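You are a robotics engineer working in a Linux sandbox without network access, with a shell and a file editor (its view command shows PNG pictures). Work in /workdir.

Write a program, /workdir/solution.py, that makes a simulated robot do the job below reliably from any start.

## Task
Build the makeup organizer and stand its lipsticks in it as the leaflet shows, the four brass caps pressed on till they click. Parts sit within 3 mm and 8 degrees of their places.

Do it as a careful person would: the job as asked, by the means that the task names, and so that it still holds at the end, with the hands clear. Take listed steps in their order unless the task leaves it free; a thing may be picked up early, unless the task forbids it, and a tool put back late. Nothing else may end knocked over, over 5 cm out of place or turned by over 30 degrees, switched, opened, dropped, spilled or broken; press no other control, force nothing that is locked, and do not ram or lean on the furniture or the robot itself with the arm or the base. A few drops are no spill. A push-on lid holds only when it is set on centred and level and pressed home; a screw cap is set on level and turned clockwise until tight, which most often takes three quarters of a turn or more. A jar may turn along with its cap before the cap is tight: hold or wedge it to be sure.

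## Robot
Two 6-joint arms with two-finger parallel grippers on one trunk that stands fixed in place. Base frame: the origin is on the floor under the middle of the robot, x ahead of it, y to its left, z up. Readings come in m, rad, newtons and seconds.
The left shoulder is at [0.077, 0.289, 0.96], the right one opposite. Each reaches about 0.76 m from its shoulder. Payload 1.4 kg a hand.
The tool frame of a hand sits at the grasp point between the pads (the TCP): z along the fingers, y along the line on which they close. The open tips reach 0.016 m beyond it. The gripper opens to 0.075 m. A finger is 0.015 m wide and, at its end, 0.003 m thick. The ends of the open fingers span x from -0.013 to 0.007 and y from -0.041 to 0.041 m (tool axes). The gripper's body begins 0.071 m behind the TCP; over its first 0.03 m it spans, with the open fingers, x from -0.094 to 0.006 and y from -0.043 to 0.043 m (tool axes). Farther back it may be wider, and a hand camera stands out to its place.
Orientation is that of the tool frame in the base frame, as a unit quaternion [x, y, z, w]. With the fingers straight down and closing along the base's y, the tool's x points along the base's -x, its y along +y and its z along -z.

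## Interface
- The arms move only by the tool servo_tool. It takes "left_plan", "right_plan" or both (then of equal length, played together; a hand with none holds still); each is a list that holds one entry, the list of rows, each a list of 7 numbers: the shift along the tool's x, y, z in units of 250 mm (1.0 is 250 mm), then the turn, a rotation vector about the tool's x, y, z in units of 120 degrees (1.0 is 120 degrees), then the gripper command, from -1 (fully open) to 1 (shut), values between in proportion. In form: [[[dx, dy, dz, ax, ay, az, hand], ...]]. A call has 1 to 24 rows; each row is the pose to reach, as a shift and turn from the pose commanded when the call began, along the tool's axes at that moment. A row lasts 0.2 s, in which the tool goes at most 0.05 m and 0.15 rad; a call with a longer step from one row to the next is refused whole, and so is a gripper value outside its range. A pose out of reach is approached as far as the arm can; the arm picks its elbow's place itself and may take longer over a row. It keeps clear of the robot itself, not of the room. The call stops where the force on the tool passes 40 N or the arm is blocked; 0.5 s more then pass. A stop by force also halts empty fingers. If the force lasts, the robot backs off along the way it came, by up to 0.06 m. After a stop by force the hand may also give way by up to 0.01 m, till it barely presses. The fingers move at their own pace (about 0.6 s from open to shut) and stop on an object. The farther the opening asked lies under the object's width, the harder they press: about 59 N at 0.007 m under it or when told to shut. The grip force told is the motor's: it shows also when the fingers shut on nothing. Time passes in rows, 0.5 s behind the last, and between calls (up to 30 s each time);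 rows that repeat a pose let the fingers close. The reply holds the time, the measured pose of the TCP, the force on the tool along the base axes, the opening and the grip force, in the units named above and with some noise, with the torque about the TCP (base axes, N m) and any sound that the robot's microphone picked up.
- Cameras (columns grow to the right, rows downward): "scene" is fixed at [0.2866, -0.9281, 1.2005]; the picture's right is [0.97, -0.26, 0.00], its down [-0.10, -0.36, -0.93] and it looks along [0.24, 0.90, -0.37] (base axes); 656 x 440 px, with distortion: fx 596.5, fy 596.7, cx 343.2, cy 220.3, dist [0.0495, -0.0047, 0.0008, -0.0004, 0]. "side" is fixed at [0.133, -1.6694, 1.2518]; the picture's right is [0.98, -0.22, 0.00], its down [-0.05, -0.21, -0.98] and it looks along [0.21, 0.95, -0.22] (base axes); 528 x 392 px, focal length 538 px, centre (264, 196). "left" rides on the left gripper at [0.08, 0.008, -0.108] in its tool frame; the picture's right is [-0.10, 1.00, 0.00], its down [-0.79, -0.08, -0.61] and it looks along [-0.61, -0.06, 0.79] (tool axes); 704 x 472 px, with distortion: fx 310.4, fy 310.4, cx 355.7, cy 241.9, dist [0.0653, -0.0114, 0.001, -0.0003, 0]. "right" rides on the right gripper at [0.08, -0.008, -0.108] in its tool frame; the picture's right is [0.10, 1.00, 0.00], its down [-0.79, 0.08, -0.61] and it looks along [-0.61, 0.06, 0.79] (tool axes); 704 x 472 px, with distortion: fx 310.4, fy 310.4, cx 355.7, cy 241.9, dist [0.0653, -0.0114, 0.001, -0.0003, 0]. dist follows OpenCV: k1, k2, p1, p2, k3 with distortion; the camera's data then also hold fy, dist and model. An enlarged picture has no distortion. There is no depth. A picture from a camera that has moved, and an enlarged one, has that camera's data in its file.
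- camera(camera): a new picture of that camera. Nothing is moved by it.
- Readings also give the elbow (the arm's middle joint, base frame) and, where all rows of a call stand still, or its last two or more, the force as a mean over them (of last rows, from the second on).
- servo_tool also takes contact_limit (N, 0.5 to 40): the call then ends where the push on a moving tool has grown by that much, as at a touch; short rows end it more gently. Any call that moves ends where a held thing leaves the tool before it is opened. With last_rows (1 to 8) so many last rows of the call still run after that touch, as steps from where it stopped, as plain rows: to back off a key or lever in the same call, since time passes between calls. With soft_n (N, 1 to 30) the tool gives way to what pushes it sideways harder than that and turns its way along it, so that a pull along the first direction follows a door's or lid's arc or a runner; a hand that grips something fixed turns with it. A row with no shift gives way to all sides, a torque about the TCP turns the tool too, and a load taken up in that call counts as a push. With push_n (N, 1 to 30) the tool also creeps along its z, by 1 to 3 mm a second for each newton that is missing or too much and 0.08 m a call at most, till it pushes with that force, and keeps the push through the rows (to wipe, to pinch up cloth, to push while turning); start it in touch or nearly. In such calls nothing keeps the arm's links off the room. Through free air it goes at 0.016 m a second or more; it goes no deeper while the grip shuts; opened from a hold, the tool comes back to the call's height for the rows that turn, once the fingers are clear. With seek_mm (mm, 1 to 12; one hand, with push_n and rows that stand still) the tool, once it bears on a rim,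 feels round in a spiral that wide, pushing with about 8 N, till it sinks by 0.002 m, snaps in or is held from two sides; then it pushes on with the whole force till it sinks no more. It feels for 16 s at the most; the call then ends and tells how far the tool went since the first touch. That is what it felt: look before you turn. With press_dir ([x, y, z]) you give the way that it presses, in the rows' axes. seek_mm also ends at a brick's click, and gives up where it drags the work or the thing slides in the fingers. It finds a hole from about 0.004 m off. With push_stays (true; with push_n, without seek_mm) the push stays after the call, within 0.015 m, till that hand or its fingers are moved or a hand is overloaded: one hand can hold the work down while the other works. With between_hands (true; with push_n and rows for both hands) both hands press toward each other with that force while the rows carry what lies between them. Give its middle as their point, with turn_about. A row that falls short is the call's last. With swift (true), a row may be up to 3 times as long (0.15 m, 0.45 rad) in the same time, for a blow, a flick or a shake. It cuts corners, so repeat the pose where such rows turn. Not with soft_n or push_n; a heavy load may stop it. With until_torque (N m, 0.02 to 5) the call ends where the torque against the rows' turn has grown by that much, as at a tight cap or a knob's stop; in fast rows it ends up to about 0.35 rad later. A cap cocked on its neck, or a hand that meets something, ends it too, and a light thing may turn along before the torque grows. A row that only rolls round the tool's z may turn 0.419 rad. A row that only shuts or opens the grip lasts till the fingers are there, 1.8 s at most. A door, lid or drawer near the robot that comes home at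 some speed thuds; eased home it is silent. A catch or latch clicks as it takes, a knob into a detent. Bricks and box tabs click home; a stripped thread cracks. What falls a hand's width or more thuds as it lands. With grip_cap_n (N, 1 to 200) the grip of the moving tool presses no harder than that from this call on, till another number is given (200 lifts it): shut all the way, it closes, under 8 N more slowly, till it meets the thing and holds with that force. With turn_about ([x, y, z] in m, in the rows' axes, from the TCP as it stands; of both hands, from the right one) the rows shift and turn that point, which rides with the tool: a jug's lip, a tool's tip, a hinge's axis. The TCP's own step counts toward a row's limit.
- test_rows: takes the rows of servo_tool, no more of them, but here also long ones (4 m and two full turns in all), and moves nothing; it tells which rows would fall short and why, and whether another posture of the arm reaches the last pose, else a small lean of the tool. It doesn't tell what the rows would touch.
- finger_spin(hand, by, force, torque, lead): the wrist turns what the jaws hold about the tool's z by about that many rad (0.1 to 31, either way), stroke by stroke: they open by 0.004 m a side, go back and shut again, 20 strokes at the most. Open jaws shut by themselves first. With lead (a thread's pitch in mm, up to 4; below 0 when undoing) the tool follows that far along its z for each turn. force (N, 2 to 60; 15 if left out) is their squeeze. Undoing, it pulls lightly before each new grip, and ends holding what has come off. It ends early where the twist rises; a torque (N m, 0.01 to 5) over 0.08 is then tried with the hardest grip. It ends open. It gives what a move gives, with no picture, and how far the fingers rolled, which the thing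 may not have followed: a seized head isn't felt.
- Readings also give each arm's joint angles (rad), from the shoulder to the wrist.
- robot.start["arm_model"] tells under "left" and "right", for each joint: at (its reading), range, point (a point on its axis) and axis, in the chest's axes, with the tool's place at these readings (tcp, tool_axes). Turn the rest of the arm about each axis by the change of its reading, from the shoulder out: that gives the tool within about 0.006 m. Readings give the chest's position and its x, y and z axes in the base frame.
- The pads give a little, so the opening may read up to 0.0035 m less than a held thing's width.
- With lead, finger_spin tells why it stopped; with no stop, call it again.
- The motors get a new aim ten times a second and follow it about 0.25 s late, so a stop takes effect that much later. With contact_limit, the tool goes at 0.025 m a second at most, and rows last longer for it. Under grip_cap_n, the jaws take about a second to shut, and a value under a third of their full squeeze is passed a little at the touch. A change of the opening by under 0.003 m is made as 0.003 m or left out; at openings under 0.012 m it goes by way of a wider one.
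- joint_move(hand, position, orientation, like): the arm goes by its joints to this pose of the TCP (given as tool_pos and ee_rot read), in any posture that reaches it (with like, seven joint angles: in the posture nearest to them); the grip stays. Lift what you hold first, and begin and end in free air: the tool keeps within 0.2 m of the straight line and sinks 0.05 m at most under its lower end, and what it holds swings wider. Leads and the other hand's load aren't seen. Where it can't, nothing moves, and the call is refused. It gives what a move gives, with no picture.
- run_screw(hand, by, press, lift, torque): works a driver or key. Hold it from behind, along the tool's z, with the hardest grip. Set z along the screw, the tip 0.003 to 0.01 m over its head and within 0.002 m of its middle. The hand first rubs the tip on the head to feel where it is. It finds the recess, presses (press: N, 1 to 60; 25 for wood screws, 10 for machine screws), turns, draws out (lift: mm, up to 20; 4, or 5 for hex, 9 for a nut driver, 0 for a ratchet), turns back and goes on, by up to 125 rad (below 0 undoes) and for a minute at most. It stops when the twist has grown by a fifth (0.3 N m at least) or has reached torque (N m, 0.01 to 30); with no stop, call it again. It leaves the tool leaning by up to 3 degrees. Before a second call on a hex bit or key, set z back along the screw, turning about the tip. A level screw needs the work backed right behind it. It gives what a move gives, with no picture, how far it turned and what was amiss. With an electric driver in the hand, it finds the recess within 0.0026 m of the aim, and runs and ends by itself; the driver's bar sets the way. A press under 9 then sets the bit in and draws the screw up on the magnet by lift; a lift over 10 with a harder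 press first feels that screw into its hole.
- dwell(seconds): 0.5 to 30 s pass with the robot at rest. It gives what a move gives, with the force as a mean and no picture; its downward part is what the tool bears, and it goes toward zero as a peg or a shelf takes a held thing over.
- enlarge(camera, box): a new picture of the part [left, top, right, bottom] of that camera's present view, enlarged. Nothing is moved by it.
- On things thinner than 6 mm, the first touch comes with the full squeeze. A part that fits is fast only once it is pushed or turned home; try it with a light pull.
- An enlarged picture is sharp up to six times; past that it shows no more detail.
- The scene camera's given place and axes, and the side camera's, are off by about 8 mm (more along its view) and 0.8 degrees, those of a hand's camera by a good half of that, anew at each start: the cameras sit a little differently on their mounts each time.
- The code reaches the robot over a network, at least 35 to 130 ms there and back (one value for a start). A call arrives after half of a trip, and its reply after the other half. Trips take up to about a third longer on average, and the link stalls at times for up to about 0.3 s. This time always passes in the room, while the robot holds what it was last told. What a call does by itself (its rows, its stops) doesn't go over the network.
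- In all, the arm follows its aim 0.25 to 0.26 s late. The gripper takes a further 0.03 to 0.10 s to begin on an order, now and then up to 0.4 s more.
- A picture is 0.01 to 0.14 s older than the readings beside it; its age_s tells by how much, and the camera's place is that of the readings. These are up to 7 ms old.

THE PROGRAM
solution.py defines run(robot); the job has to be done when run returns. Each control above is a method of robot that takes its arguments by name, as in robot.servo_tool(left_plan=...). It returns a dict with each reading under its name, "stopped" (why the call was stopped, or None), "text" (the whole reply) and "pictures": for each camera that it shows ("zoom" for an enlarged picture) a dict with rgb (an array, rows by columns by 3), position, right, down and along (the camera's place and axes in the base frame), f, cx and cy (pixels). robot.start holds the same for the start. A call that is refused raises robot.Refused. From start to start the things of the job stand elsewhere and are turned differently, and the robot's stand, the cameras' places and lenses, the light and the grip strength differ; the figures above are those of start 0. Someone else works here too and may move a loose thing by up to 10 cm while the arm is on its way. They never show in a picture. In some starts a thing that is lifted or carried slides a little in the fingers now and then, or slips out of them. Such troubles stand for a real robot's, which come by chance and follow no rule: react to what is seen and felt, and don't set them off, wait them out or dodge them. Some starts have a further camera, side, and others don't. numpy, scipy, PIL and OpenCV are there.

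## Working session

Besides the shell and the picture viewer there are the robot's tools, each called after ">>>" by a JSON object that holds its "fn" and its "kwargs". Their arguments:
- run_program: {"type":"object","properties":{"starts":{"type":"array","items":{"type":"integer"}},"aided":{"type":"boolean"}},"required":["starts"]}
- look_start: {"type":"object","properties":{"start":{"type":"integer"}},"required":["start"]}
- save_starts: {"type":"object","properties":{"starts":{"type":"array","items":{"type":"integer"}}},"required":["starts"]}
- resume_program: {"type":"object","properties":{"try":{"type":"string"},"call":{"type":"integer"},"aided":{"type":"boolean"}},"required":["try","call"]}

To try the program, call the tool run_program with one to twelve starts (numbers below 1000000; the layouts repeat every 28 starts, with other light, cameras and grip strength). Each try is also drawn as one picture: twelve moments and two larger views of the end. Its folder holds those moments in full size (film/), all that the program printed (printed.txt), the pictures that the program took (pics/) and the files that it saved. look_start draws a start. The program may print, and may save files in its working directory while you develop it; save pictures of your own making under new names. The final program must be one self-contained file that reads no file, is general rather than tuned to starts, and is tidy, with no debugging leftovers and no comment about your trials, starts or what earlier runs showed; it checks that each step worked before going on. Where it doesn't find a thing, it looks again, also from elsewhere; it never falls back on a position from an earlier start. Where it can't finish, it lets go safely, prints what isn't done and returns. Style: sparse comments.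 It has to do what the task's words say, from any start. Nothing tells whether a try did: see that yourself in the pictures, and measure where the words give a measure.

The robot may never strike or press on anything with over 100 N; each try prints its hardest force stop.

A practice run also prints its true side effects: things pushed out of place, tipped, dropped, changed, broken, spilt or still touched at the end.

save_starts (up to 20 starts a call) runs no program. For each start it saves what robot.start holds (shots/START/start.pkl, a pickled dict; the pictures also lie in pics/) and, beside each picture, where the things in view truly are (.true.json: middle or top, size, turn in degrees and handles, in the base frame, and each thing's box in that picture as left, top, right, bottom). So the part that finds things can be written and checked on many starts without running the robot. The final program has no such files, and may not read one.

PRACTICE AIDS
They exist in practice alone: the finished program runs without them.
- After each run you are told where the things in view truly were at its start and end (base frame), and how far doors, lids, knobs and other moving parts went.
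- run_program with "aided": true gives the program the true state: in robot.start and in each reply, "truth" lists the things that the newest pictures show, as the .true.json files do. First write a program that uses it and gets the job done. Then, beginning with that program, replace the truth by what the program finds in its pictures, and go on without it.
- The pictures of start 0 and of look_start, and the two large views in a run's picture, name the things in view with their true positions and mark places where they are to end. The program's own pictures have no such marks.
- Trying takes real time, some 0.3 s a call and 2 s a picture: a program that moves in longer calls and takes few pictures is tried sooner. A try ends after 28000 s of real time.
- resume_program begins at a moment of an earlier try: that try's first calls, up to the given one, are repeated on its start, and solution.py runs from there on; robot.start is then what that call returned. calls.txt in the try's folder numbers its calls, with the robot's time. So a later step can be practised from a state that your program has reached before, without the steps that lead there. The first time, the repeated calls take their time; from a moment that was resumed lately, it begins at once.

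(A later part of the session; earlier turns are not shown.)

```bash
cd /workdir; head -330 dev/src/g_work.py
```

```text
# ---------------------------------------------------------------- the work

SURVEY = [(.33, .14, .98, -10, 0), (.5, .14, .98, -15, 18), (.5, .46, .98, 15, 18), (.33, .46, .98, 10, 0)]
SECOND_LOOKS = [(.58, .3, .99, 0, 35), (.52, .02, 1., -35, 33), (.5, .56, .98, 35, 25), (.42, .3, .94, 0, 5),
                (.38, .02, .96, -45, 10), (.6, .16, 1.02, -5, 42), (.3, .6, .97, 45, 5), (.27, .3, .95, 0, 0)]
HOMES = [(.06 + .29 * np.cos(a * DEG), .3 + .29 * np.sin(a * DEG), 1.01, a, 12) for a in (40, 60, 80, 100)]
STIRRED = {WALL: (0, 0, 0, 0, 1, 0), SHORT: (0, 0, 0, 0, 0, 2), **dict.fromkeys(LIPSTICKS, (1, 1, 0, 0, 0, 0))}
IN_HAND, PLATE_IN_HAND = np.array([[1, .15, 1, .5, 2, .5], [.7, .1, .7, .15, 1.2, .15]])
NUDGES = 20
DRAWER_PLAY = (.5, 8, .1, .1, .1, .6)
FRONT, ABOVE, ASLANT = np.array([[0, -.6, .8], [0, -.2, .98], [.4, -.45, .8]])


def station(arm, x, y, z, yaw, tilt):
    return tool_pose([x, y * arm.side, z], yaw * arm.side, tilt)


class Builder(Planner):
    def __init__(self, robot):
        super().__init__(robot)
        self.clicked, self.drags = set(), Counter()
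        self.move, self.tries, self.sought = None, Counter(), set()
        self.inspected, self.given_up, self.doubted = False, set(), None
        self.homes = [self.choose_home(arm) for arm in self.arms]

    def choose_home(self, arm):
        """The resting pose in which the arm hides least of the table from the scene camera."""
        X = np.stack(np.meshgrid(np.linspace(.38, .6, 8), np.linspace(-.25, .3, 16), TABLE + .08), -1).reshape(-1, 3)
        homes, eye = [station(arm, *home) for home in HOMES], self.fixed[0].pose()[:3, 3]
        return min(homes, key=lambda T: hidden(eye, X, [(None, *s, .01) for s in hand(T, OPEN)], arm.balls(arm.solve(T)[0])).sum())

    def go(self, arm, T):
        q, room = arm.solve(T)
        if room < -.09:
            raise Trouble(f'out of the {arm.name} arm\'s reach')
        if arm.lost:
            arm.take_command()
        arm.glide(self.route(arm, q.clip(LOW + .02, HIGH - .02)), .7 if arm.held else 1)

    def retire(self, *arms):
        for arm in arms:
            home = self.homes[self.arms.index(arm)]
            if not arm.held and np.linalg.norm(arm.tool.pose()[:3, 3] - home[:3, 3]) > .05:
                self.go(arm, home)

    def other(self, arm):
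        return self.arms[arm is self.arms[0]]

    def missing(self):
        return [b for b in self.bodies if b.parent is None and (not b.known or b.credit < 2) and b is not self.leaflet]

    def search(self, stations, enough=True):
        """Looks over the table from one place after another, till each thing has been seen twice."""
        for arm in self.arms:
            for place in stations:
                if enough and not self.missing():
                    return
                self.retire(self.other(arm))
                arm.opening = OPEN * (arm.aligned < 2)
                try:
                    self.go(arm, station(arm, *place))
                except Trouble as trouble:
                    log('   ', trouble)
                    continue
                self.scan(arm.camera)

    def survey(self):
        self.search(SURVEY, False)
        self.retire(*self.arms)
        self.scan(self.fixed[0])
        for camera in self.fixed[1:]:
            self.look(camera)
        self.find_leaflet()
        for k in range(0, len(SECOND_LOOKS), 2):
            log('missing', [(b.name, b.known) for b in self.missing()])
            self.search(SECOND_LOOKS[k:k + 2])
            for body in self.missing():
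                if k and body.shape is CAP:
                    body.known = False
        self.rack_home = self.racks[1].pose()

    def confirm(self, arm, body):
        """Makes sure that the body is in its place. One that is hidden passes if its rack shows, or after a search."""
        for _ in range(2):
            view, seen = self.look(arm.camera)
            if body in seen:
                return
        if not body.known or self.gone(view, body) or body.parent not in seen and body is not self.doubted:
            self.doubted = body
            raise Trouble(f'the {body.name} is not where it was')
        log('   blind', body.name)

    def follow(self, arm, body, points=None):
        """Checks that the part is still held, and sees how it lies in the fingers. Gives the view, if it shows that."""
        if not self.move.holding():
            raise Trouble(f'the {body.name} has slipped out')
        view, seen = self.look(arm.camera, points)
        if body in seen:
            return view
        if points is not None:
            return self.follow(arm, body)

    def approach(self, arm, body, T, opening, rise):
        """Brings the open fingers to the pose T on the body."""
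        self.retire(self.other(arm))
        arm.opening, planned = opening, body.pose() @ T
        self.go(arm, lifted(body.pose() @ T, rise))
        for _ in range(2):
            self.confirm(arm, body)
            change = twist(inv(planned) @ body.pose() @ T)
            if np.linalg.norm(change[:3]) > .012 or np.linalg.norm(change[3:]) > 7 * DEG and len(body.shape.boxes):
                raise Trouble(f'the {body.name} has moved')
            arm.line(lifted(body.pose() @ T, rise - .025), strict=False)
        arm.settle(lifted(body.pose() @ T, rise - .025), PAD, 2.5 * MM)
        arm.line(body.pose() @ T, pace=.2)
        return arm.settle(body.pose() @ T, PAD, 1.5 * MM)

    def pinch(self, move):
        arm, body, grips, rack, self.move = move.arm, move.body, move.grips, self.racks[1], move
        miss = self.approach(arm, body, move.T, move.opening, grips.rise[move.row])
        self.seen, self.doubted, reply = [], None, arm.grip(0, grips.squeeze)
        log('took', body.name, 'miss %.1f gap %.1f' % (miss / MM, arm.gap / MM), reply[arm.name + '_grasp_force'])
        if body.parent is rack:
            held, skewed = body.pose() @ move.T @ inv(move.G), abs(heading(move.T @ inv(move.G))) / DEG
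            rack.shift(inv(rack.pose()) @ level(held) @ inv(level(body.pose())) @ rack.pose())
            body.shift(inv(body.pose()) @ held)
            rack.blur(ON_TABLE * (1 + skewed / 6))
            body.blur([skewed / 8, 0, 0, 0, 0, 0])
        if not move.holding():
            arm.grip(move.opening)
            raise Trouble(f'the fingers missed the {body.name}')

    def take(self, move):
        arm, body, G = move.arm, move.body, move.G_put
        self.pinch(move)
        self.done.discard(body)
        body.shift(move.G @ inv(G))
        if body.parent in self.racks:
            move.origin = Seat(body.parent, level(body.local), 9.3, (8, 8, .5, 8, 8, 3), clear=24)
        else:
            move.origin = self.seats[body] if body.parent else Seat(None, body.local.copy(), clear=24)
        body.attach(arm.tool)
        slip = PLATE_IN_HAND if body.shape in PLATES else IN_HAND
        body.blur([.7, 3, .7, 3, slip[4] * .8, 3], G)
        fixed = [1, 3, 5] if len(body.shape.boxes) else [1, 3]
        H = adjoint(inv(G)) @ body.relative(arm.tool)[1]
        self.belief.observe(H[fixed], -twist(body.local @ G)[fixed], ((slip + .4) * np.repeat([MM, DEG], 3))[fixed])
        arm.held, arm.weight, body.play = body, move.grips.weight, (6 * slip, G)
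        log('   in hand', twist(body.local @ G) / np.repeat([MM, DEG], 3))
        up = body.pose()[:3, 2] * max(.03, move.origin.mouth + .012) if move.origin.parent else EZ * .03
        arm.line(pose(up) @ arm.tool.pose(), pace=.2, strict=False)
        body.blur(slip, G)
        self.follow(arm, body)
        log('   in hand', twist(body.local @ G) / np.repeat([MM, DEG], 3))

    def offset(self, body, seat):
        """Shift and turn of the body from its seat, in the seat's axes."""
        T = inv(seat.pose()) @ body.pose()
        return twist(inv(seat.axes) @ (T if len(body.shape.boxes) else T @ spin(-heading(T))) @ seat.axes)

    def cross_check(self, camera, body, points, first):
        """Refines the body's pose with a picture from another side; True if that agrees with the first view."""
        saved = self.belief.save()
        view, seen = self.look(camera, points)
        if body in seen or self.refit(view, body, .36) and (not first or Fit(first, [body], self.blockers).run(.42)):
            log('   cross', camera.name, body in seen)
            return True
        self.belief.restore(saved)
        return False

    def second_view(self, body, points, first=None):
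        """Cross-checks with the fixed cameras to which the points show."""
        def shown(camera):
            others, balls = self.blockers()
            inside = (abs(camera.plain.project(apply(inv(camera.pose()), points)) / camera.plain.c - 1) < .9).all(1)
            return (inside > hidden(camera.pose()[:3, 3], points, [o for o in others if o[0] is not body], balls)).mean()

        cameras = sorted(self.fixed, key=lambda c: -shown(c) - .2 * (c is self.fixed[0]))
        return any(self.cross_check(camera, body, points, first) for camera in cameras if shown(camera) > .2)

    def helper_view(self, arm, body, points, first):
        """Cross-checks with the other hand's camera, from the side of the fingers."""
        helper, sides = self.other(arm), unit(np.outer([1, -1], arm.tool.pose()[:3, 1]) + .8 * EZ)
        for _, T in itertools.islice(self.viewpoints(body, body.pose()[:3, 3] + EZ * 3 * MM, sides), 2):
            if self.visit(helper, T) and self.cross_check(helper.camera, body, points, first):
                break
        self.retire(helper)

    def visit(self, arm, T):
        """Takes the open hand to a viewpoint, if there is a route."""
        self.retire(self.other(arm))
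        arm.opening = OPEN
        try:
            self.go(arm, T)
        except Trouble as trouble:
            log('   ', trouble)
            return False
        return True

    def keep_in_sight(self, arm, body):
        """Makes sure that the base or the deck has not gone from its place."""
        for camera in (arm.camera, *self.fixed):
            if {body, body.parent} & set(self.seen):
                return
            view, seen = self.look(camera)
            if not {body, body.parent} & set(seen) and self.gone(view, body) and not self.refit(view, self.base, .36):
                raise Trouble(f'the {body.name} is not where it was')

    def line_up(self, fitting):
        """Brings the held part before its seat by sight."""
        arm, body, seat = fitting.arm, fitting.body, fitting.seat
        for k in range(3):
            miss = fitting.state() - fitting.aim
            if length(miss[:2]) > .045 or length(miss[3:]) > 25 * DEG:
                raise Trouble(f'the {body.name} is not before its place')
            arm.line(fitting.tool(fitting.aim), pace=.2, strict=False)
            if seat.parent:
                body.blur(body.play[0] / (3 if fitting.attempt and not k else 15), body.play[1])
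                low = body.shape.hull * [1, 1, .5]
                points = np.vstack([apply(body.pose(), low), apply(seat.poses()[-1], low * 1.2)])
                first = self.follow(arm, body, points)
                log('   watch', self.offset(body, seat) / np.repeat([MM, DEG], 3), 'sd', body.spread(seat.parent))
                sure = self.second_view(body, points, first)
                if not k and (fitting.attempt or not sure and body.shape in PLATES):
                    log('   fixed', self.offset(body, seat) / np.repeat([MM, DEG], 3), 'sd', body.spread(seat.parent))
                    self.helper_view(arm, body, points, first)
                log('   scene', self.offset(body, seat) / np.repeat([MM, DEG], 3), 'sd', body.spread(seat.parent))
            if length((fitting.state() - fitting.aim)[:2]) < (2.5 + 2 * k) * MM:
                break
        arm.settle(fitting.tool(fitting.aim), fitting.foot, .8 * MM, 3)

    def insert(self, arm, body, seat):
        for attempt in range(4):
            fitting = Fitting(arm, body, seat, attempt)
            self.line_up(fitting)
            if fitting.run():
                return
            self.base.blur(ON_TABLE * 1.5)
        raise Trouble(f'the {body.name} did not go in')

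    def press(self, arm, cap, seat):
        """Pushes the held cap down its rod, harder and harder, till it clicks."""
        for force in (4, 7, 10, 13, 16, 20, 24):
            if 'snap' in self.sounds or 'click' in self.sounds:
                return self.clicked.add(cap)
            try:
                arm.play([arm.solve(seat.pose() @ inv(cap.local))[0]] * (6 if arm.lost else 3), -EZ * force, cap.local[:3, 3], free=False)
            except Stopped as stop:
                log('   ', stop)
            log('   press', force, self.offset(cap, seat) / np.repeat([MM, DEG], 3), self.sounds)
        raise Trouble('the cap did not click')

    def let_go(self, move):
        """Opens the fingers as far as there is room, and leaves the part to come to rest in its seat."""
        arm, body, seat, grips = move.arm, move.body, move.seat, move.grips
        arm.relax()
        gaps = np.minimum(grips.release[move.row] + np.arange(4) * 3 * MM, OPEN)
        tools = lifted(arm.tool.pose(), np.repeat([0, .01, .02], len(gaps)))
        room = distances(hand(tools, np.tile(gaps, 3)), self.obstacles(None, [body])[:-1], ROOM).reshape(-1, len(gaps)).min(0)
        arm.held, arm.weight = None, 0.
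        body.attach(seat.parent)
        arm.grip(gaps[np.minimum(room, (gaps - grips.width[move.row]) / 2).argmax()])
        miss = twist(inv(seat.poses()[-1] @ seat.axes) @ body.pose() @ seat.axes)
        body.blur([1, 1, 1 + abs(miss[2]) / MM, 2, 2, 2], seat.axes)
        H = adjoint(inv(seat.axes)) @ body.relative(seat.parent)[1]
        self.belief.observe(H, -miss, seat.play * np.repeat([MM, DEG], 3))
        body.play = np.array([3, 3, 3, 4, 4, 4] if seat.parent else LOOSE), seat.axes
        self.base.blur(ON_TABLE * .7)
        for other in self.done:
            other.blur(STIRRED.get(other.shape, 0))
        arm.rise(grips.rise[move.row])

    def carry_out(self, move):
        """Makes the move, or the first of those that clear its way."""
        if move.in_way:
            return self.set_aside(move.in_way, move.body, move.ground())
        self.take(move)
        self.reserved.pop(move.body, None)
        self.put_down(move)

    def put_down(self, move):
        arm, body, seat = move.arm, move.body, move.seat
        self.go(arm, seat.poses()[0] @ inv(body.local))
        body.blur(body.play[0] / 15, body.play[1])
        self.follow(arm, body)
        if seat.parent:
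            self.keep_in_sight(arm, seat.parent)
        self.sounds = ''
        self.tries[body] += 1
        self.insert(arm, body, seat)
        if body.shape is CAP and seat.parent:
            self.press(arm, body, seat)
        self.let_go(move)
        if body not in self.clicked and body not in self.look(arm.camera)[1]:
            self.look_for(body)
        log('placed', body.name, self.offset(body, seat) / np.repeat([MM, DEG], 3))
        for part in self.done - set(self.drawers) | {body}:
            self.check(part)
        if body.parent is self.seats[body].parent and body not in self.done and body.shape is not DRAWER:
            body.shift(pose(EZ * max(-self.offset(body, seat)[2], 0)))
            body.blur(2)
            self.inspect([body], body.shape.centre, ASLANT)

    def set_aside(self, things, owner, ground):
        """Moves one of the things off the patches of ground that the owner needs."""
        self.reserved[owner], moves = ground, []
        self.waiting.append(owner)
        for body in things:
            try:
                moves.append(self.plan(body, True))
            except Trouble:
                continue
            if not moves[-1].in_way:
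                break
        if not moves:
            raise Trouble(f'no room for the {things[0].name}')
        self.carry_out(moves[-1])

    def push_in(self, drawer):
        """Pushes a drawer home by its knob, with the fingers shut; False if no arm can."""
        seat = self.seats[drawer]
        out = self.offset(drawer, seat)[2] / MM
        way = Seat(self.base, seat.T @ mm(0, 0, -1.2), way=[(0, -out - 13, 40), (0, -out - 13, 0), (0, 0, 0)])
        options = [(arm, *self.assess(arm, drawer, way, KNOB_PUSH)) for arm in self.arms]
        arm, cost, in_way = min(options, key=lambda option: option[1].min())
        if not np.isfinite(cost.min()):
            return False
        row = cost.argmin()
```

```bash
cd /workdir; tail -n +331 dev/src/g_work.py; cat dev/src/fz_fit.py
```

```text
        G = KNOB_PUSH.T[row, 0]
        log('push', arm.name, 'tilt %.0f' % (np.arccos(-G[2, 2]) / DEG), 'cost %.1f' % cost.min(), in_way[row, 0])
        if in_way[row, 0]:
            self.set_aside(in_way[row, 0], drawer, [apply(T @ G, PALM.hull) for T in way.poses()])
            return True
        self.move = Move(arm, drawer, row, G, G, 0)
        self.approach(arm, self.base, way.T @ way.way[2] @ G, 0, .04)
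        for depth, force in ((-5, .5), (3, min(2 + .7 * self.tries[drawer, 'push'], 3.5))):
            arm.line(way.pose() @ mm(0, depth, 0) @ G, pace=.1, push=way.pose()[:3, 1] * force, point=PAD, free=False, strict=False)
            log('   pushed', twist(inv(way.pose()) @ arm.tool.pose() @ inv(G)) / np.repeat([MM, DEG], 3))
        self.tries[drawer, 'push'] += 1
        left = np.clip(-(inv(way.pose()) @ arm.tool.pose() @ inv(G))[1, 3], 0, out * MM)
        drawer.put(self.base, way.T @ pose(-EY * left), np.multiply(DRAWER_PLAY, [1, .4, 1, 1, 1, 1]))
        drawer.play = DRAWER_PLAY, I4
        self.base.blur(ON_TABLE * 2)
        arm.line(way.pose() @ pose(-EY * (left + .015)) @ G, way.pose() @ pose([0, -left - .02, .045]) @ G, pace=.25, strict=False)
        self.inspect([drawer], KNOB[0], FRONT)
        if drawer not in self.done:
            raise Trouble('the drawer is not shut')
        return True

    def inspect(self, parts, spot, side, looks=1):
        """Looks at a spot on each of the seated parts from about that side of the organizer, and judges them anew."""
        point, sightings = np.mean([apply(b.pose(), spot) for b in parts], 0), Counter()
        for arm, T in itertools.islice(self.viewpoints(parts[0], point, [self.base.pose()[:3, :3] @ side]), looks + 2):
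            if self.visit(arm, T):
                view, seen = self.look(arm.camera)
                sightings.update(seen)
                for part in [b for b in parts if not sightings[b] and b.shape is not DRAWER and self.gone(view, b)]:
                    self.look_for(part)
                    sightings[part] = looks
                if all(sightings[b] >= looks for b in parts if b.shape in (DRAWER, SHORT, *LIPSTICKS)):
                    break
        for part in parts:
            if sightings[part]:
                self.check(part)
            log('   inspected', part.name, sightings[part], part in self.done, self.offset(part, self.seats[part]) / np.repeat([MM, DEG], 3), part.spread(part.parent))

    def inspect_drawers(self):
        drawers = [b for b in self.drawers if b in self.done - self.given_up]
        for drawer in drawers:
            drawer.blur(np.multiply(DRAWER_PLAY, [1, .5, 1, 1, 1, 1]))
            drawer.play = DRAWER_PLAY, I4
        if drawers:
            self.inspect(drawers, KNOB[0], FRONT)

    def make_site(self, urgent=()):
        """One move toward having the base where the arms can work on it; False if none is needed."""
        bother = 2 + 3 * self.drags[self.base] - 6 * self.tries[frozenset(urgent)] * bool(urgent)
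        move, path = self.plan_site(bother, urgent) or (None, self.base.pose()[None])
        self.tries[frozenset(urgent)] += not move
        if not move and len(self.family(self.base)) == 1:
            return False
        in_way = self.shut_in(path[-1]) + list(move.in_way if move else ())
        if in_way:
            ground = [apply(path, BASE.hull).reshape(-1, 3), apply(path[-1], WORKSPACE)]
            self.set_aside(in_way, self.base, ground + (move.ground() if move else []))
        elif move:
            self.drag(self.base, move, path, 4.5 + .8 * sum(GRIPS[b.shape].weight for b in self.family(self.base)[1:]))
            self.inspect_drawers()
        self.sited = not in_way and not move
        return not self.sited

    def shift_rack(self, wanted):
        """One move toward having the mirror's rack where the wanted thing can be taken; False if none helps."""
        rack = self.racks[1]
        near = np.linalg.norm(wanted.pose()[:2, 3] - rack.pose()[:2, 3]) < .25
        if self.mirror.parent is not rack or not near or self.ease(wanted) < 6.5 + self.drags[rack]:
            return False
        move, path = self.plan_rack(wanted) or (None, None)
        if move and move.in_way:
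            swept = apply(path @ inv(rack.pose()) @ self.mirror.pose(), MIRROR.hull * [1, 25, 1])
            self.set_aside(move.in_way, rack, [swept.reshape(-1, 3)] + move.ground())
        elif move:
            self.drag(rack, move, path, 1)
        return bool(move)

    def drag(self, thing, move, path, force):
        """Slides the base or a rack along the path, by itself or by a part that stands in it."""
        arm = move.arm
        self.pinch(move)
        tool, way = inv(thing.pose()) @ arm.tool.pose(), unit(path[-1, :3, 3] - path[-2, :3, 3])
        thing.attach(arm.tool)
        try:
            arm.line(*path[1:] @ tool, pace=.15, strict=False, push=(way - EZ / 3) * force, point=PAD, free=False)
            log('dragged', thing.name, twist(inv(path[-1]) @ thing.pose()) / np.repeat([MM, DEG], 3))
            if move.body is self.mirror:
                T = self.mirror.pose()
                arm.line(level(T) @ AWAY @ inv(T) @ arm.tool.pose(), pace=.2, strict=False, free=False)
                self.mirror.put(thing, level(self.mirror.local) @ AWAY, IN_SLOT)
            arm.relax()
        finally:
            T = level(thing.pose())
            thing.put(None, lifted(T, path[0, 2, 3] - T[2, 3]), [6, 6, 3, .5, .5, 4])
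            for part in self.family(thing)[1:]:
                part.blur(*part.play or [IN_SLOT])
            arm.grip(move.opening)
            arm.rise(move.grips.rise[move.row])
        self.reserved = {}
        self.drags[thing] += 1
        if not set(self.look(arm.camera)[1]) & {thing, self.deck if self.deck.parent is thing else None}:
            self.look_for(thing)
        self.look(self.fixed[0])
        log('now at', thing.pose()[:3, 3], heading(thing.pose()) / DEG)

    def check(self, body):
        """Counts a part as done while it is seen in its seat."""
        seat = self.seats[body]
        d, leeway = self.offset(body, seat), np.clip(.25 * (self.tries[body] - 1) + .5 * (body in self.done), 0, .5)
        aside = length(d[:2]) + abs(d[5]) * LEAD_IN.get(body.shape, [0])[0] / 2 + .3 * MM * (body.shape in LIPSTICKS)
        fits = aside < (2.3 + leeway) * MM and abs(d[2]) < (1.9 + leeway) * MM and abs(d[3:]).max() < (6 + 2 * leeway) * DEG
        if body.shape is DRAWER:
            fits = d[2] < min(.8 + .4 * self.tries[body, 'push'] + leeway, 2.4) * MM
        if body.known and body.parent is seat.parent and fits and (body.shape is not CAP or body in self.clicked):
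            self.reserved = self.reserved if body in self.done else {}
            self.done.add(body)
            body.play = (np.multiply(STIRRED[body.shape], 3), I4) if body.shape in STIRRED else None
        elif body.shape in (*STIRRED, DRAWER) and body not in self.given_up and not (body.shape is WALL and self.deck in self.done):
            self.done.discard(body)

    def nudge_rack(self):
        """Pushes the mirror's empty rack a step back toward where it first stood."""
        rack = self.racks[1]
        nudge = self.plan_nudge()
        self.tries[rack] += 1 if nudge else NUDGES
        if not nudge:
            return
        arm, tools, after = nudge[0], *(inv(rack.pose()) @ T for T in nudge[1:])
        self.approach(arm, rack, tools[1], 0, .04)
        arm.line(*rack.pose() @ tools[2:], pace=.12, free=False, strict=False)
        back = between(*rack.pose() @ tools[[3, 1]], [.3, .4])
        log('nudge', arm.name, twist(after)[[0, 1, 5]] / [MM, MM, DEG])
        before = rack.pose()
        rack.shift(after)
        rack.blur(ON_TABLE * 6)
        arm.line(back[0], lifted(back[1], .05), pace=.2, strict=False)
        self.look_for(rack)
        log('nudged', twist(inv(before) @ rack.pose())[[0, 1, 5]] / [MM, MM, DEG], self.astray(rack.pose()))

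    def pairings(self, todo):
        """Parts and the like parts whose seats they could take, in the order in which to try them."""
        if len(todo) == 1:
            return [(todo[0], todo[0])]
        take = {b: np.array([self.assess(arm, b)[0].min(1) for arm in self.arms]) for b in todo}
        put = {b: np.array([self.assess(arm, b, self.seats[b])[0].min(1) for arm in self.arms]) for b in todo}
        loose = [b for b in todo if b not in self.family(self.base)]
        cost = {(a, b): min((take[a] + put[b]).min(), 30 if a.shape in PLATES else take[a].min() + put[b].min() + 5)
                for a in todo for b in todo if a is b or a.shape is b.shape and a in loose and b in loose}
        if todo[0].shape is WALL and loose:
            # Each wall narrows the way to the next seats, so the hardest goes first.
            seats = min(itertools.permutations(loose), key=lambda seats: sum(cost[pair] for pair in zip(loose, seats)))
            cost.update({pair: -cost[pair] for pair in zip(loose, seats) if cost[pair] < 12})
        return sorted(cost, key=lambda pair: cost[pair] - 3 * (pair[0] is self.lipsticks[1]))

    def advance(self, todo):
        """One move toward the seats of the parts of a step."""
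        if not self.sited and self.deck.parent is None and self.make_site():
            return
        for body in todo:
            if body.shape in HALF_TURNS and body.parent is None and body.sense < 25 and self.tries[body, 'ends'] < 3:
                return self.tell_ends(body)
            if body.shape is DRAWER and body.parent is self.base:
                if not self.push_in(body) and not self.make_site([body]):
                    raise Trouble('no way to push the drawer in')
                return
        pairs = self.pairings(todo)
        if self.shift_rack(pairs[0][0]):
            return
        for body, owner in pairs[:4]:
            self.seats[body], self.seats[owner] = self.seats[owner], self.seats[body]
            try:
                move = self.plan(body)
            except Trouble:
                self.seats[body], self.seats[owner] = self.seats[owner], self.seats[body]
                continue
            return self.carry_out(move)
        hopeless = all(b.parent is None and self.takes(b, self.family(self.base)).min() == np.inf for b in todo)
        if hopeless or not self.make_site(todo):
            raise Trouble(f'no way to move the {todo[0].name}')

    def look_for(self, body):
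        """Looks at the body's last place from several sides, and then all over the table."""
        gone = not body.known
        for arm, T in itertools.islice(self.viewpoints(body, apply(body.pose(), body.shape.centre * [1, 1, 1.6])), 3):
            if self.visit(arm, T):
                view, seen = self.look(arm.camera)
                gone = not body.known or self.gone(view, body)
                if body in seen or gone and body.parent is None and self.find(view, body):
                    return
        if body.parent and not gone:
            return
        self.lose(body)
        self.search(SURVEY + SECOND_LOOKS)

    def tell_ends(self, body):
        """Looks at the body from both ends till it is plain which is which."""
        self.tries[body, 'ends'] += 1
        sides = unit(np.outer([1, -1], body.pose()[:3, 1 + (body.shape in LYING)]) + 1.5 * EZ)
        for arm, T in itertools.islice(self.viewpoints(body, apply(body.pose(), body.shape.centre), sides), 3):
            if body.sense < 40 and self.visit(arm, T):
                self.look(arm.camera)

    def lose(self, body):
        body.attach(None)
        body.rests = [I4, LYING[body.shape]] if body.shape in LYING else [I4]
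        self.done.discard(body)
        for b in self.family(body):
            b.known = False

    def unload(self, move):
        """Gets rid of a part that didn't arrive: into its seat after all, back where it was, or down on the spot."""
        arm, body, way = move.arm, move.body, move.seat.poses()
        move.returns += 1
        if np.linalg.norm(body.pose()[:3, 3] - way[-1, :3, 3]) < np.linalg.norm(way[0, :3, 3] - way[-1, :3, 3]):
            arm.line(*way[[len(way) - 3, 0]] @ inv(body.local), pace=.15, strict=False, free=False)
        for camera in (arm.camera, self.fixed[0]):
            self.scan(camera)
        if move.returns > 4:
            T = level(body.pose()) if body.pose()[2, 2] > .7 else body.pose()
            move.seat = Seat(None, lifted(T, TABLE - apply(T, body.shape.hull)[:, 2].min()))
            Fitting(arm, body, move.seat, 0).advance(2, MM, -3 * MM)
            return self.let_go(move)
        if move.returns > 1 + (body.shape in PLATES) or not self.base.known:
            move.seat = move.origin
        self.put_down(move)

    def recover(self):
        """Frees the hand after a move that went wrong, and finds out where the part is."""
        move, arm, body = self.move, self.move.arm, self.move.body
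        self.failed.append((arm, body, move.row))
        if arm.lost:
            arm.take_command()
        if arm.held and move.holding():
            self.unload(move)
        elif arm.held:
            arm.held, arm.weight = None, 0.
            self.lose(body)
            self.look_for(body)
        elif body not in self.seen:
            self.look_for(body)
        if body in self.seats:
            self.check(body)

    def todo(self):
        return next(filter(None, ([b for b in step if b not in self.done] for step in self.steps)), [])

    def next_move(self):
        """False once nothing is left to do."""
        lost, todo, rack = {b for b in self.bodies if not b.known and b.parent is None}, self.todo(), self.racks[1]
        self.waiting, self.future, self.ignored = [], [], []
        if self.rack_home is None:
            self.survey()
        elif self.move:
            self.recover()
        elif lost - self.sought or any(not b.known for b in todo + [self.base]):
            self.sought = lost
            for body in lost:
                self.lose(body)
            self.search(SURVEY + SECOND_LOOKS)
            if any(not b.known for b in self.todo() + [self.base]):
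                raise Trouble('a part is not to be found')
        elif todo:
            self.sought, self.inspected = self.sought & lost, False
            self.advance(todo)
        elif rack.known and self.astray(rack.pose()) > .88 and self.tries[rack] < NUDGES:
            self.nudge_rack()
        elif not self.inspected:
            self.inspect_drawers()
            for lipstick in self.lipsticks:
                lipstick.blur(STIRRED[lipstick.shape])
            self.inspect([*self.lipsticks, *self.shorts, self.long, self.cup, self.mirror], EZ * .04, ABOVE, 2)
            self.inspected = True
        else:
            return False
        self.move = None
        return True

    def work(self):
        """Makes move after move, as long as they lead somewhere."""
        stalled = most = 0
        while stalled < 120:
            try:
                if not self.next_move():
                    return
                checkpoint(self)
                stalled += 1
            except Exception as trouble:
                print('Trouble:', trouble)
                log('TROUBLE', trouble, '' if isinstance(trouble, Trouble) else __import__('traceback').format_exc())
                stalled, self.reserved = stalled + 4, {}
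            if len(self.done) > most:
                stalled, most = 0, len(self.done)
            if stalled > 28 and not self.move:
                # The rest goes on without a part that is lost, that can't be moved or that stands in its seat badly.
                spare = [b for b in self.todo() if b.shape not in (WALL, DECK)]
                left = {b for b in spare if b.parent is self.seats[b].parent or not b.known} or set(spare[:stalled > 80])
                if left:
                    log('GIVE UP', [b.name for b in left])
                    self.given_up |= left
                    self.done |= left
                    stalled = 0

    def finish(self):
        """Sets down whatever is still held, clears the hands and tells what isn't done."""
        for arm in self.arms:
            try:
                if arm.held:
                    self.move.returns = 9
                    self.recover()
                self.retire(arm)
            except Exception as trouble:
                print('Trouble:', trouble)
        left = [b.name for b in self.seats if b not in self.done - self.given_up]
        print('Not done: ' + ', '.join(left) if left else 'The organizer is built.')
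        if self.rack_home is not None and self.astray(self.racks[1].pose()) > 1:
            print("Not done: the mirror's rack is not back in its place.")


# ---------------------------------------------------------------- fitting a part in

ALONG, ACROSS, YAW = np.eye(6)[[0, 1, 5]]
# Length, bearing from the leading corner to the other, and tilt of the plates that go in corner first.
LEAD_IN = {WALL: (.11, -90 * DEG, 3 * DEG), LONG: (.083, 0, 5 * DEG), MIRROR: (.14, 0, 3 * DEG)}


class Fitting:
    """A held part on its way into a seat. Its state is the shift and turn of a frame on it from that frame's place."""

    def __init__(self, arm, body, seat, attempt):
        self.arm, self.body, self.seat, self.attempt = arm, body, seat, attempt
        self.aim, self.push, self.span = np.array([0, 0, seat.mouth + 5 * MM, 0, 0, 0]), np.zeros(3), 0
        self.frame, self.lever = mm(0, 60, 23) @ seat.axes if seat.short else seat.axes, body.shape.radius
        if body.shape in LEAD_IN:
            self.lever, bearing, tilt = LEAD_IN[body.shape]
            self.aim[[0, 4]] = 5 * MM, -tilt
            frames = spin(bearing + np.pi * np.arange(2 - (body.shape is WALL))) @ pose(-EX * self.lever / 2)
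            self.frame = frames[arm.solve(self.tool(self.aim, frames))[1].argmax()]
        self.foot = apply(body.local, self.frame[:3, 3])

    def state(self):
        return twist(inv(self.seat.pose() @ self.frame) @ self.body.pose() @ self.frame)

    def height(self, axis):
        state = self.state()
        return state[axis] + max(-state[4] * self.span, 0)

    def tool(self, state, frame=None):
        frame = self.frame if frame is None else frame
        return self.seat.pose() @ frame @ pose(state[:3]) @ turn(state[3:]) @ inv(self.body.local @ frame)

    def drive(self, state, rest=2):
        axes = (self.seat.pose() @ self.frame)[:3, :3]
        self.arm.play([self.arm.solve(self.tool(state))[0]], axes @ self.push, self.foot, rest, free=False)
        log('     drive', state / np.repeat([MM, DEG], 3), self.state() / np.repeat([MM, DEG], 3))

    def rub(self, axis, point, swept):
        """Slides the caught part toward a state under a light push; True if it gets past the catch."""
        now, top, scale = self.state(), self.height(axis), np.array([1, 1, 1, 1, 1, self.lever])
        target = np.where(swept, now, self.aim)
        target[axis] = now[axis] - 5 * MM
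        ahead = miss = (point - now) * swept * scale
        for k in range(7):
            target += unit(miss) / scale * (1.5 + .3 * k) * MM
            self.drive(target, 1)
            if self.height(axis) < top - 1.5 * MM:
                self.aim = np.where(swept, self.state(), self.aim)
                return True
            miss = (point - self.state()) * swept * scale
            if miss @ unit(ahead) < .3 * MM:
                break
        return False

    def waypoints(self, sweeps):
        for sweep in sweeps:
            yield self.aim
            sweep = sweep / [1, 1, 1, 1, 1, self.lever] * (2.5 + .8 * self.attempt) * MM
            yield from self.aim + np.outer((1, -1) if (self.aim - self.state()) @ sweep > 0 else (-1, 1), sweep)

    def advance(self, axis, enough, end, *sweeps):
        """Lowers one coordinate toward the end till it is low enough. Where the part catches, it is swept about."""
        points, caught, lead = iter(()), np.inf, 8 * MM
        while self.height(axis) > enough:
            before, target = self.height(axis), self.aim.copy()
            target[axis] = max(self.state()[axis] - lead, end)
            wanted = min(self.state()[axis] - target[axis], 8 * MM)
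            self.drive(target)
            if self.height(axis) < max(before - max(wanted / 3, MM), enough):
                continue
            if not sweeps and lead < 15 * MM and target[axis] > end:
                lead += 5 * MM
                continue
            if self.height(axis) < caught - 4 * MM:
                points, caught = self.waypoints(sweeps), self.height(axis)
            if not any(self.rub(axis, point, np.any(sweeps, 0)) for point in points):
                log('   caught', axis, self.state() / np.repeat([MM, DEG], 3))
                return False
        self.aim[axis] = self.state()[axis] - MM
        log('   passed', axis, self.state() / np.repeat([MM, DEG], 3))
        return True

    def lead_in(self):
        """One corner goes in and along to the slot's end; then the other is swung over the slot."""
        mouth = self.seat.mouth
        if not self.advance(2, mouth - 2.8 * MM, mouth - 6 * MM, ACROSS):
            return False
        if self.body.shape is not LONG:
            self.aim[1] = self.state()[1]
        self.aim[2] = max(self.state()[2], mouth - 5 * MM) - MM
        self.push = -EX * .8 - EZ * .3
        self.advance(0, 1.2 * MM, -2 * MM, *[ACROSS] * (self.body.shape is LONG))
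        self.aim[[0, 1, 4]] = -MM, self.state()[1], -min(mouth / 2.4, 4 * MM) / self.lever
        self.span = self.lever
        self.advance(2, mouth - min(mouth / 3, 3.5 * MM), mouth - 10 * MM, YAW)
        self.aim[[0, 4]], self.push = (self.state()[0] + .3 * MM, 0), np.zeros(3)
        return True

    def run(self):
        """True if the part went in."""
        seat, shape = self.seat, self.body.shape
        sweeps = [ALONG, ACROSS] if shape in (SHORT, DRAWER) or self.attempt % 2 == 0 else [(ALONG + s * ACROSS) * .7 for s in (1, -1)]
        if shape in LEAD_IN and not self.lead_in() or shape is SHORT and not self.advance(2, 19.5 * MM, 0, ACROSS, ALONG):
            return False
        sweeps = [YAW] if shape in LEAD_IN else [] if shape in LIPSTICKS or not seat.mouth else sweeps + [YAW] * (shape is DECK)
        enough = seat.short + min((seat.mouth - seat.short) * .55, 12 * MM)
        if seat.mouth and not self.advance(2, enough, seat.short - 3 * MM, *sweeps):
            return False
        if shape in LIPSTICKS and seat.parent:
            self.advance(2, 6 * MM, 3 * MM)
            self.aim[2] = 2 * MM
            self.arm.settle(self.tool(self.aim), self.foot, .8 * MM, 4)
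        elif shape is not CAP or not seat.parent:
            self.advance(2, seat.short + .6 * MM, seat.short - 3 * MM)
        return True
```

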